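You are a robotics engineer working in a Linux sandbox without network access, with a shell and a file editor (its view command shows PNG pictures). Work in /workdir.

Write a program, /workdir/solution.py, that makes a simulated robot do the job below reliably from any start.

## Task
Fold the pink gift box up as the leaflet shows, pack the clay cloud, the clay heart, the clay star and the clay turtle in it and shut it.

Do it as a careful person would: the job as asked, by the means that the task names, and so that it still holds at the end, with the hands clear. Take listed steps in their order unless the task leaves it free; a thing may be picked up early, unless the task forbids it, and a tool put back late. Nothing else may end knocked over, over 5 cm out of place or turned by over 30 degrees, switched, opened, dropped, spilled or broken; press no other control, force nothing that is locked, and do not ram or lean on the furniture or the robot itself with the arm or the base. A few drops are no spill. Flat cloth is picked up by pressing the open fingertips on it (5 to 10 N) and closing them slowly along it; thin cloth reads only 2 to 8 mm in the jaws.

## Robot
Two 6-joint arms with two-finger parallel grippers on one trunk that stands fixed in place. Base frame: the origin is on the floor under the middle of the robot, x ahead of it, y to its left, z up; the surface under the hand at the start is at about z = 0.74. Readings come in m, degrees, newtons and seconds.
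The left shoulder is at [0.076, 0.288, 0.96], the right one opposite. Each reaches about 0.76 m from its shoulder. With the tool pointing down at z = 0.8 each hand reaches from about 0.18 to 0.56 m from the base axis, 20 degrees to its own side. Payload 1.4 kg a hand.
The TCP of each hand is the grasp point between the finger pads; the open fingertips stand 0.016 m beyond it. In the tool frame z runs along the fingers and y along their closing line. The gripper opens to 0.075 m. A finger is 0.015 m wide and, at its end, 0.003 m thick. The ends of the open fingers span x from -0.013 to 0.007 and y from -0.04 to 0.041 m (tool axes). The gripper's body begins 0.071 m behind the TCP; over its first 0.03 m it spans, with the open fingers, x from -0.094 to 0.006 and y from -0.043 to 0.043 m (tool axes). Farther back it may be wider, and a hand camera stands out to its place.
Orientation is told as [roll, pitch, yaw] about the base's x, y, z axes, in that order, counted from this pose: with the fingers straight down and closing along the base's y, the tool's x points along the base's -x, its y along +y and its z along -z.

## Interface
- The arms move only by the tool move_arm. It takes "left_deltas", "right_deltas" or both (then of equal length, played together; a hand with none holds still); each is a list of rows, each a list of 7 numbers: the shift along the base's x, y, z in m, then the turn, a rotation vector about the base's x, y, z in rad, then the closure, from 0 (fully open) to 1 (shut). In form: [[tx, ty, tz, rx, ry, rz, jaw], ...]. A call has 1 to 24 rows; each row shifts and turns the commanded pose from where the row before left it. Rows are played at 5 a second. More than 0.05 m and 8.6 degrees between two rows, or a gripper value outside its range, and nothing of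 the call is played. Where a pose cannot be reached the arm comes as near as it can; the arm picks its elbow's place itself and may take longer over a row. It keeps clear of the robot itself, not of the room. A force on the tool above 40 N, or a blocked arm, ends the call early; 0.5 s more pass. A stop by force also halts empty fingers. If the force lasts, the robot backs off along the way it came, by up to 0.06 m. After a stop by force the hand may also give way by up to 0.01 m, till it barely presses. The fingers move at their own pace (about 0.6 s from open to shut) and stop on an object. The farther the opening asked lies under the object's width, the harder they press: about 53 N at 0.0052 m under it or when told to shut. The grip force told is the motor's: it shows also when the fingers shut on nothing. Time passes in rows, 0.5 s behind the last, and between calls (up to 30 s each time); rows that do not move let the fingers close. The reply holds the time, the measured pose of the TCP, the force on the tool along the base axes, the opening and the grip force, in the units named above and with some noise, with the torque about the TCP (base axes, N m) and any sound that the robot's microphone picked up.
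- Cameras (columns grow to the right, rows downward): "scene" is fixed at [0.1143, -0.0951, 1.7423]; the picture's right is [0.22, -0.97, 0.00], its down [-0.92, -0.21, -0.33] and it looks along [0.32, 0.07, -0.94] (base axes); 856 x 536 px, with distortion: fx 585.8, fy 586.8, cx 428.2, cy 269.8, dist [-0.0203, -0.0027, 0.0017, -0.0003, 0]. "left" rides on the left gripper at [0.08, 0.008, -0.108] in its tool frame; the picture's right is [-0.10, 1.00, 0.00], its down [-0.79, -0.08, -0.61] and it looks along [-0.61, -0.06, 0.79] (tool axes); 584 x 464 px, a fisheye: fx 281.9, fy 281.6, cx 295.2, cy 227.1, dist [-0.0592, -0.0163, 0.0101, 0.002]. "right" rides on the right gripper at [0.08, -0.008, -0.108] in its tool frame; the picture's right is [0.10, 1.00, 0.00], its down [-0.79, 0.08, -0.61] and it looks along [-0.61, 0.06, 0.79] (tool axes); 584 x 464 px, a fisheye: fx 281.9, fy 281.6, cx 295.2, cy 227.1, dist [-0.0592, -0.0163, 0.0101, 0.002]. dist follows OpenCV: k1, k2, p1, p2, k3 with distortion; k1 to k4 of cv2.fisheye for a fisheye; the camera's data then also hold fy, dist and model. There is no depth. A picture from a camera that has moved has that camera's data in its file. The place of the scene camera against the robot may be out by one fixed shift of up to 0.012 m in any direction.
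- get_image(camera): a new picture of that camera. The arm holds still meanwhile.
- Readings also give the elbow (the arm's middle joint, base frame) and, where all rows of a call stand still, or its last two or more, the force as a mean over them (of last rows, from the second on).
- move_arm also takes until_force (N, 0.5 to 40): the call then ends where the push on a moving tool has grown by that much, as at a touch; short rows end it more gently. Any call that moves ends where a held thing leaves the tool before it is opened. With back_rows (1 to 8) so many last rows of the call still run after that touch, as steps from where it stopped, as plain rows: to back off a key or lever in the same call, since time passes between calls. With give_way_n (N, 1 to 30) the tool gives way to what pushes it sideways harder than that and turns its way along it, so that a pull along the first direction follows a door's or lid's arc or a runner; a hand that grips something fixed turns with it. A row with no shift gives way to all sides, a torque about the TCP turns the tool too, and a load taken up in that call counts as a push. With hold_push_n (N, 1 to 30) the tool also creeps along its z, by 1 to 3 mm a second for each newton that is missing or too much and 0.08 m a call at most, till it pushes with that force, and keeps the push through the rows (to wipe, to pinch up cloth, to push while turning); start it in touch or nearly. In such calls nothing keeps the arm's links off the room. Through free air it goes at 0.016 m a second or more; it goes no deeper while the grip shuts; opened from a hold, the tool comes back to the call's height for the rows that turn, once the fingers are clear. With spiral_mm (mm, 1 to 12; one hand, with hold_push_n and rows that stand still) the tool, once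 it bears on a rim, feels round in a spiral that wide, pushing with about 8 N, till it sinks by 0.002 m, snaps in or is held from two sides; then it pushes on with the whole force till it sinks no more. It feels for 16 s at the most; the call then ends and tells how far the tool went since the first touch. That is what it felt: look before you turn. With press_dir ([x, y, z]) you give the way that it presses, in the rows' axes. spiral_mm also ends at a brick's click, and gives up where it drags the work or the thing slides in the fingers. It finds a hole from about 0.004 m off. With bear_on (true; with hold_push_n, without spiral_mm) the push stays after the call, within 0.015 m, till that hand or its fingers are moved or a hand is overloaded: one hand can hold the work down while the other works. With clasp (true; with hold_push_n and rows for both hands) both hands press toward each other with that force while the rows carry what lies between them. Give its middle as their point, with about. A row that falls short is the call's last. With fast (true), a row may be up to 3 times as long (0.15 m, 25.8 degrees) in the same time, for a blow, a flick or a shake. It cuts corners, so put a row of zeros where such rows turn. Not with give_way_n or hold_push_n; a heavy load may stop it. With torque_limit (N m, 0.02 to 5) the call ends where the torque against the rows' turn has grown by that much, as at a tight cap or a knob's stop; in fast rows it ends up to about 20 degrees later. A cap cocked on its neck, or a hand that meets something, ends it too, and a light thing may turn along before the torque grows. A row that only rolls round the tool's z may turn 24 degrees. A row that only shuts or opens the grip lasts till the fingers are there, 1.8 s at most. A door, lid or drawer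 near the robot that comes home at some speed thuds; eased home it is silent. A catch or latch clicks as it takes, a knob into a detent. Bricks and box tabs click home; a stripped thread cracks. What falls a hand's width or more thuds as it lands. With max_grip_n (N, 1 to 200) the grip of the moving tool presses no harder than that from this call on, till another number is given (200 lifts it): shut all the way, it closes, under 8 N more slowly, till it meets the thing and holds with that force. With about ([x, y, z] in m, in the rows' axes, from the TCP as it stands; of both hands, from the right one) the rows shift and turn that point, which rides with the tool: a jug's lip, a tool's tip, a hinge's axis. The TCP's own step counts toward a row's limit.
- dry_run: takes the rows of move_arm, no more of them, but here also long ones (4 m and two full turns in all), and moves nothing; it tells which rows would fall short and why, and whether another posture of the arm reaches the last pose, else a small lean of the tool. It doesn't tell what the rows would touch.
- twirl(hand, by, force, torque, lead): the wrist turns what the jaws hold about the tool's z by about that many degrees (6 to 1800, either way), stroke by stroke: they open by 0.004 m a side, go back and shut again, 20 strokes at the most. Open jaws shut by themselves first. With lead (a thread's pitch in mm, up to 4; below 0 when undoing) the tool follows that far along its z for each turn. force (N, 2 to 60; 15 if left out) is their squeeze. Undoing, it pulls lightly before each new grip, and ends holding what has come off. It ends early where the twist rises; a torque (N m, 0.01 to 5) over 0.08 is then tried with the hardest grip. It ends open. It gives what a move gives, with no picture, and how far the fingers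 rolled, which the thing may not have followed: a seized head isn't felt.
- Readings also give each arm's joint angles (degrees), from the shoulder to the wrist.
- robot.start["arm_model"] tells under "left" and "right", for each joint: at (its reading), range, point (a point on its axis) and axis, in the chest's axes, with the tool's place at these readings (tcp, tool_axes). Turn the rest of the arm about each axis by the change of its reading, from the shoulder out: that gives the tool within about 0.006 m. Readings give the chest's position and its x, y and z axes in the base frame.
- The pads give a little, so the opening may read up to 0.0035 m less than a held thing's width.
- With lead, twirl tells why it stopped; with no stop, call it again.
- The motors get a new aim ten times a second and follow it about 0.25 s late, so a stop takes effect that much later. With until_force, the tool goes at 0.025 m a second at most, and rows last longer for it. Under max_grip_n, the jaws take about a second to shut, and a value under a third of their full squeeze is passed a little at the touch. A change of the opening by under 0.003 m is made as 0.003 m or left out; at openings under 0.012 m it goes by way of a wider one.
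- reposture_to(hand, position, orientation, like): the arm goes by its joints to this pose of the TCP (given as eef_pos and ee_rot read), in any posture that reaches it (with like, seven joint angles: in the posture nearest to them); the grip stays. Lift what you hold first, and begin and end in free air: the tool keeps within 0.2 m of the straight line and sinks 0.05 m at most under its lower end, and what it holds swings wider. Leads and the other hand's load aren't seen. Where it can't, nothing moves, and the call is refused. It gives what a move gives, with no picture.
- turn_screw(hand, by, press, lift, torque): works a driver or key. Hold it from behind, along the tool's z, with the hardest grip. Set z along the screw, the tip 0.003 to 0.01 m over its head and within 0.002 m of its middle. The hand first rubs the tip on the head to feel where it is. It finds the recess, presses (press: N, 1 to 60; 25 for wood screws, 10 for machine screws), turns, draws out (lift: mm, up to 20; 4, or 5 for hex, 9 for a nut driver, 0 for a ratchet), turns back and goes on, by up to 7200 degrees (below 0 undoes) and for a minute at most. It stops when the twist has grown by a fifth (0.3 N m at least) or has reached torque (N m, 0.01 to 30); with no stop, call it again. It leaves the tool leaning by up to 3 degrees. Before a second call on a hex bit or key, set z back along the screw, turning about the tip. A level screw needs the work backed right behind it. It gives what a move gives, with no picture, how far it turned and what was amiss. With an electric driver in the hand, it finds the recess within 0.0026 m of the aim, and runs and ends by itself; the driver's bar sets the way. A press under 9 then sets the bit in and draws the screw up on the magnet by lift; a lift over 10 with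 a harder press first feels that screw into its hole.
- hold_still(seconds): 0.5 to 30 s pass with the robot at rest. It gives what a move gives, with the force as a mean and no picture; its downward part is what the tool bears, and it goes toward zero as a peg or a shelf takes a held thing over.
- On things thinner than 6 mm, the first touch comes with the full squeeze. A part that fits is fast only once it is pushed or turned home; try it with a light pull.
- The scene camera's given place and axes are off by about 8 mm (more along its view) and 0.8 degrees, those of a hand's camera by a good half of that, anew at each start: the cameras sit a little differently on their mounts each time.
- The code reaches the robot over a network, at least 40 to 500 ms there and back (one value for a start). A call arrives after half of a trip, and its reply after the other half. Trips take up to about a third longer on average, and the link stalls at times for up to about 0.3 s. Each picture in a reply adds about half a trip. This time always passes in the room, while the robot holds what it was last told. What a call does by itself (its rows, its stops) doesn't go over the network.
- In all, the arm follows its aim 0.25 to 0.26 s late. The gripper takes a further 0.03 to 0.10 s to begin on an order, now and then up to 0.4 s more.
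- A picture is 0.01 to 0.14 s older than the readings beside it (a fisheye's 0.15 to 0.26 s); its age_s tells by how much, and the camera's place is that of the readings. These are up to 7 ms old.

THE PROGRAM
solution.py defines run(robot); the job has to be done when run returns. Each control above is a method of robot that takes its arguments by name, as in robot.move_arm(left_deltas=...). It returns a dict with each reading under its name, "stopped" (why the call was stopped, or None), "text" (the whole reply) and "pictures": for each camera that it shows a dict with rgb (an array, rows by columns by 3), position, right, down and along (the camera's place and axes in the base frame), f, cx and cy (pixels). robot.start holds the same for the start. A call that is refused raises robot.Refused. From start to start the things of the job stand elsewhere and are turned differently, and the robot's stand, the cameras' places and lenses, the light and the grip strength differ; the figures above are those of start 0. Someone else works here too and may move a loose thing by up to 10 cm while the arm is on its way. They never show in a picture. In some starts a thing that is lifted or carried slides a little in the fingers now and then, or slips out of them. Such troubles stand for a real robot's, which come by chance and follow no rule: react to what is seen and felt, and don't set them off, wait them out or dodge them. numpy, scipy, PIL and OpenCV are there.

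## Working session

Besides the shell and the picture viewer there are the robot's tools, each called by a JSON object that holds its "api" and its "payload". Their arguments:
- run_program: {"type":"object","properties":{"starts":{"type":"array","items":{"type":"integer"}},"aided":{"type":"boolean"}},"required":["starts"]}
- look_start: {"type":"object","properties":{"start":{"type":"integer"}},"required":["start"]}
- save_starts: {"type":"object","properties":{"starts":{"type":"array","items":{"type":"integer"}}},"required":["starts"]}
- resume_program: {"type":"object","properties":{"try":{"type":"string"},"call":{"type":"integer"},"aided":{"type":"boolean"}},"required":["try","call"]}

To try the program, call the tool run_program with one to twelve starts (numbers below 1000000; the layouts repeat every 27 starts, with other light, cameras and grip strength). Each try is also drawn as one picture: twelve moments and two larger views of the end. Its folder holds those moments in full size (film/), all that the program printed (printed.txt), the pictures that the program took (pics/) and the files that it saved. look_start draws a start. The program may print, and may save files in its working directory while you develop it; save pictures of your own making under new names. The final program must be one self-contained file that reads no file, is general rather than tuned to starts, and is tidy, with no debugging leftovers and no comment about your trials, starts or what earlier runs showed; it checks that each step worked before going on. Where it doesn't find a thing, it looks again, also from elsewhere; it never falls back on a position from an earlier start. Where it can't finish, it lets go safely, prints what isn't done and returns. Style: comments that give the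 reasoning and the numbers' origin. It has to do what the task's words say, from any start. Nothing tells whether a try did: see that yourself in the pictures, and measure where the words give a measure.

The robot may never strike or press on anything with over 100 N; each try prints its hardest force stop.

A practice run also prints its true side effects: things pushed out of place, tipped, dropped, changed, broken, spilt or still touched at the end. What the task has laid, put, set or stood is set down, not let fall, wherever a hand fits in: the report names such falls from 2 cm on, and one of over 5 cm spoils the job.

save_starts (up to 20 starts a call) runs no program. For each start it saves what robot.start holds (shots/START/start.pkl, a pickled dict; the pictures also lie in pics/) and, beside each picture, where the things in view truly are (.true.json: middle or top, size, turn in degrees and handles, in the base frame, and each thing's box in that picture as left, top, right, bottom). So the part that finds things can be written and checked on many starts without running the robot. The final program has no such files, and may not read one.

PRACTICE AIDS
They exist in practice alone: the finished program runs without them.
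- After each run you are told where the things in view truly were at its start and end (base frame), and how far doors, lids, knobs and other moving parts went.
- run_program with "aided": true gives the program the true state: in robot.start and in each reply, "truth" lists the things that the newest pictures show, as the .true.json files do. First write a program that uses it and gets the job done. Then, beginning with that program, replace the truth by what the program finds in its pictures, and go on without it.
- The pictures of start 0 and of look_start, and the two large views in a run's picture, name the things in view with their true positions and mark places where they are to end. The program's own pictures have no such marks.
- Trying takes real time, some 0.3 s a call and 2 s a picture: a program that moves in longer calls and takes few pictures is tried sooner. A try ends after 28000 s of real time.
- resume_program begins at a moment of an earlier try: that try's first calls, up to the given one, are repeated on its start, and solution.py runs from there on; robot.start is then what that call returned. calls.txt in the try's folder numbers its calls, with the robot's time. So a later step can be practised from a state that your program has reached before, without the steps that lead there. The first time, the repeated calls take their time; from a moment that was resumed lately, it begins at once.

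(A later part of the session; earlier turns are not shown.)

View /workdir/pics/a.jpg

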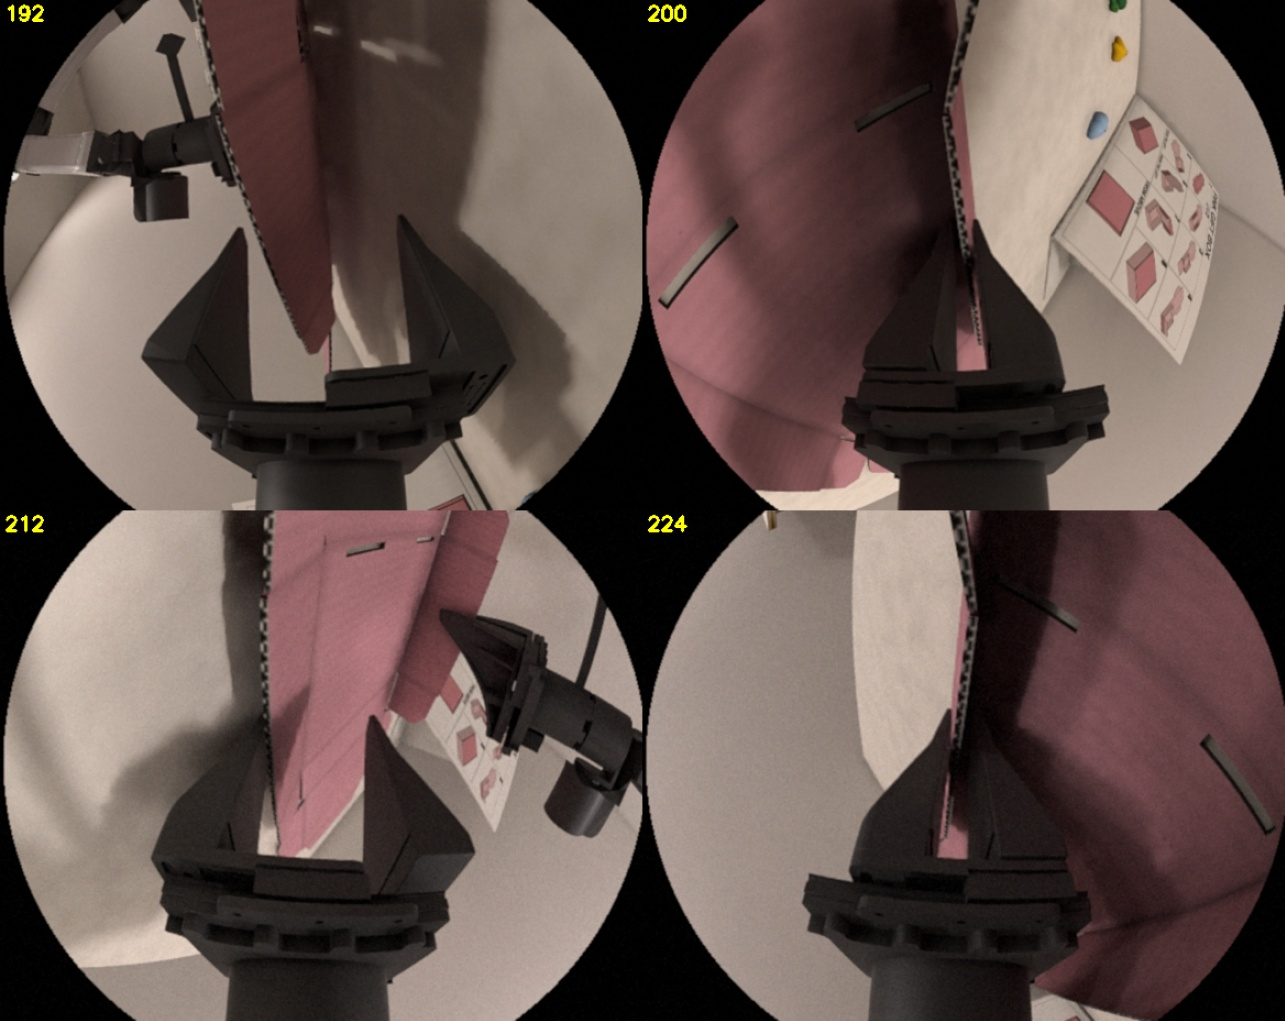

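```bash
cd /workdir && ls && wc -l src/*.py
```

```text
MUJOCO_LOG.TXT
__pycache__
dev
old
pics
runs
shots
solution.py
src
start0
   183 src/a_base.py
   149 src/b_card.py
   304 src/c_arm.py
   425 src/d_sight.py
   370 src/e_work.py
   413 src/f_steps.py
   287 src/g_job.py
  2131 total
```

```bash
cd /workdir && cat src/f_steps.py
```

```text
# ---------------------------------------------------------------------------
# The leaflet's steps
# ---------------------------------------------------------------------------
PROP = 58  # degrees by which the flat blank is tilted at first
SQUEEZE = 10.5  # N against its cut edge meanwhile
DWELL = 7  # s; a crease takes about this long to keep what it can of a fold


def ray(degrees):
    """In crease axes: the way that a panel points at this angle."""
    sin, cos = sincos(degrees)
    return np.array([cos, 0, sin])


class Stance:
    """Poses of a hand whose jaws open across a crease of the floor, in the card's axes."""

    def __init__(self, name, facing, lean, along=0.0):
        self.name, self.axes = name, PANELS[name].axes
        self.facing, self.lean, self.along = facing, lean, along

    def aim(self, place, rise, finger=0.0, force=(0, 0, 0), opening=None):
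        """Puts a fingertip at a place in the crease's axes; the hand rises from it at this angle.

        finger: -1 for the outer finger, 1 for the inner one, 0 for the middle between them.
        """
        sin, cos = sincos(self.lean)
        z = self.facing * LEFT * sin - ray(rise) * cos
        x = -self.facing * LEFT * cos - ray(rise) * sin
        y = np.cross(z, x)
        # A leaning finger touches with its corner on the camera's side.
        point = TIP + [0.006 * (self.lean > 0), finger * (opening or 0) / 2 * (y @ ray(rise + 90)), 0]
        tool = pose(np.column_stack([x, y, z]), place + self.along * LEFT) @ shift(-point)
        return Aim(tool, force, point, opening).within(self.axes)

    def at_edge(self, angle, force=(0, 0, 0), off=(0, 0, 0)):
        """The outer finger against a side's cut edge, with the blank tilted about the opposite side's crease."""
        place = 0.2045 * ray(angle) - 0.153 * AHEAD - CARD / 2 * ray(angle + 90)
        return self.aim(place + off, 80 + 0.3 * angle, -1, force, 0.025)

    def lifting(self, angle, squeeze):
        """Friction on the edge holds half of the squeeze; the far crease yields to 1.5 N there."""
        return self.at_edge(angle, np.interp(angle, [0, 13], [-3, 1.5]) * ray(angle + 90) - squeeze * ray(angle))


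def propped(shape, name, angle):
    """The blank tilted up about a side's crease, while that side stays on the table."""
    return shape.bent({name: angle}).at(hinge(PANELS[name].crease, PANELS[name].axis, -angle))


# Rolling the front over, step by step: the front's angle, that of rim and inner wall together, how far out on the
# inner wall the inner fingertip is (mm), how the hand rises from it, and the opening (mm; 0 puts the outer finger
# against the front). The front comes up till it meets the ears; then the rim yields, having the longer lever, till
# it lies on them; last the inner wall folds down between the closing jaws.
CURL = [(32, 0, 20, 58, 22), (50, 0, 20, 63, 34), (65, 0, 22, 68, 40), (78, 4, 26, 70, 40), (90, 12, 32, 70, 40),
        (91, 32, 35, 68, 50), (91, 52, 35, 66, 55), (90, 72, 34, 64, 57), (88, 92, 33, 62, 57), (85, 108, 32, 62, 57),
        (86, 122, 32, 64, 0), (87, 138, 32, 70, 0), (88, 154, 32, 76, 0), (89, 168, 32, 83, 0), (90, 180, 32, 90, 0)]


def curl(stance, front, turned, out, rise, opening):
    place = (0.051 * ray(front) + 0.007 * ray(front + min(0.85 * turned, 90)) + out / 1000 * ray(front + turned)
             - CARD / 2 * ray(front + turned + 90) + 0.003 * max(0, 1 - turned / 90) * AHEAD)
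    touching = (CARD / 2 - place @ ray(front - 90)) / sincos(rise + 90 - front)[0]
    return stance.aim(place, rise, 1, opening=opening / 1000 or touching)


def lid_at(shape, swing):
    """As the lid is pushed, the back wall goes first, till it meets the ears."""
    return shape.bent({"back": min(swing, 88), "lid": max(0, swing - 88)})


def fork(stance, shape, swing, push=0.0):
    """The outer finger on the lid and the inner one on the flap, so that the bend between them cannot get away.

    push is the force along the lid toward its crease; it bends the flap in and keeps the box on the table.
    """
    lid = inverse(stance.axes) @ lid_at(shape, swing).axes("lid")
    rise = np.interp(swing, [105, 160, 167, 176], [60, 112, 116, 84])
    place = apply(lid, np.array([0.155, 0, -CARD / 2])) - 0.032 * ray(min(swing, 180) if swing > rise else rise)
    opening = np.interp(swing, [100, 113, 167, 176], [0.07, 0.045, 0.043, 0.05])
    # Either crease takes 0.24 N m at most; the finger is 0.12 m from the lid's.
    force = np.interp(swing, [shape.angles["back"], 88, 100], [0, 1.4, 1.9])
    return stance.aim(place, rise, -1, force * lid[:3, 2] - push * lid[:3, 0], opening)


class Folder(Worker):
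    def plan_first_side(self, name, held):
        shape, ways = self.shape(), []
        # The crease lags 9 degrees behind the finger, and the blank's weight takes 5 of those that it keeps.
        keeps = max(shape.angles[held], kept(PROP - 9))
        high, low = propped(shape, held, PROP), propped(shape, held, keeps - 5)
        shapes = [shape, high, low, low, shape.bent({name: 55, held: keeps})]
        for arm, facing, lean, slant, twist in itertools.product(self.arms, (1, -1), (0, 15), (14, 26, 38), (0, 12, 24)):
            stance, grip = Stance(name, facing, lean), pinch(name, 0, 0.026, -facing * slant, -facing)
            loads = [stance.lifting(angle, SQUEEZE) for angle in (0, PROP)]
            taking = low.bent({name: max(twist, shape.angles[name])}).frames[name] @ grip
            taking = shift(apply(low.frames[name] @ grip, TIP) - apply(taking, TIP)) @ taking
            tools = [loads[0].tool, loads[1].tool, backed(taking, HOVER), taking, shapes[-1].frames[name] @ grip]
            ways.append(Way(arm, tools, shapes, [0.025, 0.025, 0.06, 0.06, 0.003], NAMES, twist / 200,
                            name=name, held=held, stance=stance, loads=loads + [Aim(taking)]))
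        return self.choose(ways, self.presses([PANELS[held].crease[:2] + 0.014 * PANELS[held].outward[:2]], [propped(shape, held, 0)] + shapes[1:4], 14))

    def first_side(self):
        """Nothing stands up yet to be gripped, and no finger gets under the flat card.

        So one hand holds a side down, and the other lifts the whole blank by the opposite cut edge, till that side's
        crease keeps it propped up. Then it pinches the raised side in the air.
        """
        pairs = [pair for pair in (SIDES, SIDES[::-1]) if self.card.angles[pair[0]] < self.card.angles[pair[1]] + 6]
        _, way, helper, *_ = self.best_of(lambda pair: self.plan_first_side(*pair), pairs)
        arm, low = way.arm, way.shapes[2]
        flat = self.card.angles[way.held] < 14
        self.park(*self.arms)
        if flat:
            self.hover(arm, way.stance.at_edge(0, off=(0.02, 0, 0.025)).tool, 0.025)
        self.press(helper)
        # If the finger slips, the edge has mostly kept a little height, and the next lift gets under it.
        if flat and not any(self.prop_up(way, helper.arm) for _ in range(3)):
            raise Trouble("the blank slips off the finger")
        self.believe(self.card.bent({way.held: way.shapes[4].angles[way.held]}))
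        self.travel(arm, self.card.frame @ way.tools[2], OPEN, card=low.at(self.card.frame @ low.frame))
        self.move({arm: self.on_card(way.tools[3])})
        self.clamp(arm)
        self.lift_off(helper.arm)
        self.move({arm: self.on_card(Aim(way.tools[4], -2 * UP))})
        self.fold_side(arm, way.name, 55)

    def prop_up(self, way, helper):
        """One lift by the cut edge; tells whether the finger has kept it to the top."""
        def edge(*where, **more):
            return self.on_card(way.stance.at_edge(*where, **more))

        arm, hold, rest = way.arm, helper.aim, way.shapes[2].angles[way.held]
        lifts = [self.on_card(way.stance.lifting(angle, SQUEEZE)) for angle in np.linspace(0, PROP, 9)]
        self.move({arm: edge(0, off=(0.016, 0, 0.015))})
        # The fingertip has to meet the edge at its very foot, so it stays pressed on the table till it is there.
        self.move({arm: [edge(0, (0, 0, -down), (0.008, 0, 0)) for down in (0, 6)]}, step=0.005)
        self.move({arm: edge(0, (-SQUEEZE, 0, -6)), helper: hold.pushing(hold.force - 0.3 * lifts[0].force * [1, 1, 0])},
                  step=0.004, rest=1)
        for part, angle in ((lifts[:4], 3 / 8 * PROP), (lifts[4:], PROP)):
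            self.move({arm: part}, step=0.006)
            if norm(apply(arm.tool, arm.point) - apply(arm.aim.tool, arm.point)) > 0.03:
                self.move({arm: [edge(angle, off=(0, 0, 0.015)), edge(angle, off=(0.03, 0, 0.015))], helper: hold})
                return False
        self.wait(DWELL)
        self.move({arm: [edge(PROP - 14, -4 * ray(PROP - 14)), edge(rest + 8), edge(rest + 8, off=(0.02, 0, 0.012))],
                   helper: hold})
        return True

    def fold_side(self, arm, name, now):
        """Folds a pinched side far over, so that it rests upright; the table bears the floor."""
        self.believe(self.card.bent({name: now}))
        grip = inverse(self.card.frames[name]) @ arm.aim.tool
        self.holder = Way(arm, np.eye(4), [self.shape()], wall=name, grip=grip)
        self.park(self.other(arm))
        top, deepest, rest = 141, 152, 90
        shapes = [self.shape().bent({name: angle}) for angle in (now, rest, 115, top)]
        way = Way(arm, [shape.frames[name] @ grip for shape in shapes], shapes, touches=NAMES, wall=name, grip=grip)
        self.bring(self.choose([way], slides=self.slides([way])))

        def aims(first, last, down):
            return [Aim(self.card.bent({name: angle}).frames[name] @ grip, -down * UP, opening=0)
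                    for angle in np.linspace(first, last, 9)[1:]]

        self.move({arm: aims(now, top, 3)})
        # The hand's body can go no lower, but a side that leans out lifts its ears into the rim's way. So the jaws
        # open a little, and the upper fingertip presses the side on, till its free edge lies on the lower finger.
        corners = apply(inverse(PANELS[name].axes) @ grip, TIP + np.outer([-0.009, 0.006], AHEAD))
        out, axes = corners[:, 0].min(), self.card.frame @ PANELS[name].axes
        opening = CARD + (0.051 - out) * sincos(deepest - top)[0]
        lower = out * (ray(deepest) - ray(top)) + (opening - CARD) / 2 * ray(top + 90)
        self.loosely(arm, Aim(shift(axes[:3, :3] @ lower) @ arm.aim.tool, axes[:3, :3] @ (15 * ray(deepest + 104)),
                              opening=opening), step=0.003, rest=2)
        self.wait(DWELL)
        back = aims(top, rest, 1)
        self.loosely(arm, back[0], step=0.004, rest=2)
        self.move({arm: back[1:] + aims(rest, rest, 0)[:1]}, step=0.016)
        self.check_grip(arm)
        self.believe(self.card.bent({name: rest}), 0.008)

    def pinch_ways(self, name, grips, paths, costs=None, twisted=False):
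        """Each grip on a panel with each path of shapes. If twisted, the hand comes turned as for the second shape."""
        ways = []
        for shapes, cost in zip(paths, costs or [0] * len(paths)):
            frames = np.array([shape.frames[name] for shape in shapes])
            result = {fold: angle for fold, angle in shapes[-1].angles.items() if angle != self.card.angles[fold]}
            for grip in grips:
                tools = frames @ grip
                if twisted:
                    tools[0] = shift(apply(tools[0], TIP) - apply(tools[1], TIP)) @ tools[1]
                tools = [backed(tools[0], HOVER), *tools, backed(tools[-1], HOVER)]
                openings = [AROUND] * 2 + [0.003] * (len(shapes) - 1) + [0.03]
                ways += [Way(arm, tools, [shapes[0], *shapes, shapes[-1]], openings, [name], cost, name=name, grip=grip,
                             twisted=twisted, tilted=shapes[0].frame[2, 2] < 0.999, result=result) for arm in self.arms]
        return ways

    def follow(self, way, shapes, **options):
        """Leads the pinched panel through these shapes; the holding hand keeps the floor on the table."""
        fine = [a.toward(b, share) for a, b in zip(shapes, shapes[1:]) for share in (0.25, 0.5, 0.75, 1)]
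        self.move({way.arm: [self.on_card(shape.frames[way.name] @ way.grip) for shape in fine],
                   self.holder.arm: [self.holding(shape) for shape in fine]}, **options)
        self.check_grip(way.arm)

    def note_hold(self):
        """A look may have shifted the card as believed; the holding hand is not to drag it after."""
        self.holder.actual = inverse(self.card.frames[self.holder.wall]) @ self.holder.arm.aim.tool

    def holding(self, shape):
        down = 3 * (shape.frame[2, 2] > 0.999)
        return self.on_card(Aim(shape.frames[self.holder.wall] @ self.holder.actual, -down * UP))

    def pinch_first(self, way):
        """Takes a panel between the fingers; gives the shapes that it is to go through from there."""
        arm, shape = way.arm, self.shape()
        self.move({self.holder.arm: self.holder.arm.aim.pushing(-3 * UP)})
        self.hover(arm, way.tools[0], OPEN if way.tilted else AROUND)
        self.note_hold()
        # A panel that lies on the table is got at by tilting the card with the holding hand.
        if way.tilted:
            self.move({self.holder.arm: [self.holding(shape.toward(way.shapes[0], share)) for share in (0.25, 0.5, 0.75, 1)]})
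        self.move({arm: [self.on_card(tool) for tool in way.tools[:2]]})
        self.settle(arm, 0.003)
        self.clamp(arm, self.on_card(way.tools[1 + way.twisted]))
        return way.shapes[1 + way.twisted:-1]

    def plan_crease(self, ways, walls, slides=None):
        return self.choose(ways, self.wall_grips(walls, ways[0].shapes if ways[0].tilted else None),
                           slides or self.any_slides())

    def crease(self, plan):
        """Pinches a panel, leads it through its path, dwells at the last but one shape and lets it go at the last."""
        way = plan.way
        self.bring(plan)
        shapes = self.pinch_first(way)
        self.follow(way, shapes[:-1], step=0.016)
        self.wait(DWELL)
        self.follow(way, shapes[-2:], step=0.022)
        self.open_and_leave(way.arm)
        self.believe(self.card.bent(way.result), 0.005)
        self.look(way.arm)

    def second_side(self, name):
        """The second side has kept enough of a fold for a finger to get under it, just above the table."""
        shape, axes, ways = self.shape(), PANELS[name].axes, []
        edge = 0.051 * ray(shape.angles[name])
        for pitch in (35, 45, 55):
            depth = np.clip((edge[2] - 0.005) / sincos(pitch)[0], 0.014, 0.025)
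            tips = edge - depth * ray(pitch) + (AROUND / 2 - 0.002) * ray(pitch + 90)
            grips = [pinch(name, 0, 0.051 - depth, slant, np.sign(slant)) for slant in (-38, -28, -18, 18, 28, 38)]
            path = [shape, shape.bent({name: pitch}), shape.bent({name: 55})]
            for way in self.pinch_ways(name, grips, [path], [10 * (0.025 - depth)], twisted=True):
                under = shift(apply(axes, tips) - apply(way.tools[1], TIP)) @ way.tools[1]
                way.tools = np.array([shift(0.025 * axes[:3, 0]) @ backed(under, 0.035), under, *way.tools[2:]])
                ways.append(way)
        plan = self.plan_crease(ways, [SIDES[name == SIDES[0]]])
        way = plan.way
        self.bring(plan)
        self.follow(way, self.pinch_first(way))
        self.move({way.arm: way.arm.aim.pushing(-3 * UP)})
        self.let_go()
        self.fold_side(way.arm, name, 55)

    def side(self, name):
        if self.card.angles[name] > 35:
            grips = [way for way in self.wall_grips([name]) if abs(way.grip[2, 3]) < 1]
            way = max(grips, key=lambda way: self.margins(way, self.card.frame[None])[0])
            self.take(way)
            self.fold_side(way.arm, name, self.card.angles[name])
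        else:
            self.second_side(name)

    def ears(self, names):
        """Step 3: folds whichever of these ears is the easiest to get at."""
        shape, slides = self.shape(), self.any_slides()

        def plan(name):
            # The back wall jams on ears that stand out; the front is rolled over them with more force.
            now, top = shape.angles[name], 152 if "back" in name else 142
            outer = np.sign(PANELS[name].axis[1] * -PANELS[name].crease[1])  # which way the ear's top edge lies
            grips = [pinch(name, 0, 0.04, outer * slant, outer * flip)
                     for slant, flip in ((90, 1), (102, 1), (114, 1), (78, 1), (66, 1), (62, -1), (50, -1))]
            twists = (0, 15, 28)
            paths = [[shape.bent({name: angle}) for angle in (now, now + twist, 90, top, kept(top))] for twist in twists]
            ways = self.pinch_ways(name, grips, paths, [twist / 200 for twist in twists], twisted=True)
            return self.plan_crease(ways, [side for side in SIDES if side != PANELS[name].parent], slides)

        self.crease(self.best_of(plan, names))

    def raise_front(self):
        """Step 4. The hand on a side lifts the blank's front end, so that the other can pinch the front by a corner."""
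        shape = self.shape()
        shapes = [shape.bent({"front": angle}).at(hinge(np.array([0.33, 0, 0]), LEFT, pitch))
                  for angle, pitch in ((shape.angles["front"], 9), (30, 5), (55, 0), (78, 0), (kept(72), 0))]
        grips = [pinch("front", 0.054 * s, 0.032, slant * s, flip)
                 for s in (1, -1) for slant in (30, 38, 46, 54) for flip in (1, -1)]
        ways = self.pinch_ways("front", grips, [shapes])
        for way in ways:
            way.touches = ["front", "rim", "inner"]
        self.crease(self.plan_crease(ways, SIDES))

    def front(self):
        """Step 5: rim and inner wall roll over the ears, and the tabs click."""
        shape, ways = self.shape(), []
        up = shape.bent({"front": 85})
        over = shape.bent({"front": 88, "rim": 90, "inner": 90})
        for arm, facing, lean, along in itertools.product(self.arms, (1, -1), (0, 14, 26), (-0.02, 0, 0.02)):
            stance = Stance("front", facing, lean, along)
            aims = [curl(stance, *CURL[0]).within(shift(-0.04 * AHEAD)), *(curl(stance, *CURL[n]) for n in (4, 9, -1)),
                    stance.aim(0.07 * UP, 90, opening=0)]
            ways.append(Way(arm, [aim.tool for aim in aims], [shape, up, up, over, over],
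                            [aim.opening for aim in aims], NAMES, abs(along) + lean / 400, stance=stance))
        plan = self.choose(ways, self.presses(list(itertools.product((0.02, 0.04), (-0.025, 0.025))), [shape], 20), self.any_slides())
        way, helper, arm, stance = plan.way, plan.helper, plan.way.arm, plan.way.stance
        self.bring(plan)
        self.let_go()
        self.park(arm)
        self.press(helper)
        self.hover(arm, way.tools[0], way.openings[0])
        force, self.heard = np.zeros(3), ""
        self.believe(self.card.bent({"front": kept(85)}))
        for step in CURL:
            force = self.steer(arm, self.on_card(curl(stance, *step)), force)
        # The tabs drag on the floor; pulling upward frees them while the jaws squeeze the wall together.
        arm.wanted_opening = 0
        self.loosely(arm, arm.aim.pushing(4 * UP), rest=5, max_grip_n=60)
        if not 0.005 < arm.opening < 0.018:
            raise Trouble("the inner wall is not rolled in")
        self.believe(over.at(self.card.frame))
        self.open_and_leave(arm)
        self.look(arm)
        for _ in range(2):
            self.move({arm: self.on_card(stance.aim(np.array([-0.0035, 0, 0.066]), 90, opening=0))}, rest=2)
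            self.settle(arm)
            self.move({arm: [self.on_card(stance.aim(np.array([-0.0035, 0, 0.053]), 90, 0, -push * UP))
                             for push in (0, 8, 14, 20)]}, step=0.005, rest=2)
            self.lift_off(arm)
            if "click" in self.heard:
                break
        else:
            raise Trouble("the tabs have not clicked")
        self.locked = True
        self.lift_off(helper.arm)
        self.believe(self.card.bent({name: 89 for name in FOLDS if name.endswith(("side", "front ear"))} | {"front": 90}))

    def back(self):
        """Step 6. The hand on the front wall tilts the tray, so that the other can pinch the lid's far end."""
        shape = self.shape()
        flat = shape.angles["back"] + shape.angles["lid"] < 15
        start = shape.at(hinge(np.array([-0.083, 0, 0]), -LEFT, 15)) if flat else shape
        shapes = [start, shape.bent({"back": 26}), shape.bent({"back": 60}), shape.bent({"back": 90}),
                  shape.bent({"back": kept(88)})]
        grips = [pinch("flap", along, 0.012, slant, flip) for along in (-0.03, 0.03)
                 for slant in (-75, -55, -35, -15, 15, 35, 55, 75) for flip in (1, -1)]
        ways = self.pinch_ways("flap", grips, [shapes])
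        for way in ways:
            way.touches = ["flap", "lid"]
        self.crease(self.plan_crease(ways, ["front"]))

    def lid_flap(self, name, top):
        """Step 7. The pinch also leads the springy lid, so that the wrist can reach the whole way."""
        shape, now, back = self.shape(), self.card.angles[name], self.card.angles["back"]
        if name == "flap":
            grips = [pinch(name, along, 0.024, slant, flip) for along in (-0.03, 0, 0.03)
                     for slant in (-45, -30, -15, 0, 15, 30, 45) for flip in (1, -1)]
        else:
            end = PANELS[name].axis[0]  # along the crease, which way the lid's end lies
            grips = [pinch(name, -end * along, 0.026, -end * slant, flip)
                     for along, slant in ((0.04, 85), (0.04, 70), (0.04, 55), (0.03, 35), (0, 0)) for flip in (1, -1)]
        paths, costs = [], []
        for first, last in itertools.product((-25, 0, 18), repeat=2):
            steps = [(now, 0), (now + 8, 0), (now + 20, first), (85, (first + last) / 2), (top, last), (kept(top), 0)]
            paths.append([shape.bent({name: angle, "back": back + more}) for angle, more in steps])
            costs.append((abs(first) + abs(last)) / 400)
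        self.crease(self.plan_crease(self.pinch_ways(name, grips, paths, costs, twisted=True), ["front"]))

    def shut(self):
        """Step 8. One hand holds the front wall till the lid is well past upright; the other does the rest alone."""
        shape = self.shape()
        first = shape.angles["back"] + shape.angles["lid"]
        swings = [first - 8, first, 70, 95, 115, 140, 165, 178]
        shapes = [lid_at(shape, max(swing, first)) for swing in swings]
        ways = []
        for arm, facing, lean, along in itertools.product(self.arms, (1, -1), (0, 12, 24, 36), (-0.02, 0.02)):
            stance = Stance("back", facing, lean, along)
            aims = [fork(stance, shape, swing) for swing in swings]
            ways.append(Way(arm, [aim.tool for aim in aims], shapes, [aim.opening for aim in aims], NAMES,
                            lean / 300, stance=stance))
        plan = self.choose(ways, self.wall_grips(["front"], shapes[:5]), self.any_slides())
        arm, stance = plan.way.arm, plan.way.stance
        self.bring(plan)

        def lead(swings, pushes):
            return [self.on_card(fork(stance, shape, swing, push)) for swing, push in zip(swings, pushes)]

        self.move({self.holder.arm: self.holder.arm.aim.pushing(-3 * UP)})
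        self.hover(arm, backed(plan.way.tools[0], 0.02), 0.07)
        swings = np.linspace(first - 8, 115, 12)
        self.move({arm: lead(swings, np.interp(swings, [105, 115], [0, 3]))})
        self.believe(lid_at(shape, 115).at(self.card.frame))
        holder = self.holder.arm
        self.let_go()
        self.park(holder)
        swings = np.linspace(120, 158, 6)
        self.move({arm: lead(swings, np.interp(swings, [120, 158], [3, 2]))}, step=0.008)
        self.move({arm: lead([162, 165, 168], [2.5] * 3)}, step=0.004)
        self.move({arm: lead([172, 176, 179], [1, 0, 0])}, step=0.005)
        self.move({arm: arm.aim.pushing(-14 * UP)}, rest=2)
        self.wait(DWELL)
        self.lift_off(arm)
        self.believe(lid_at(shape, 178).at(self.card.frame))
        self.look(arm)
```

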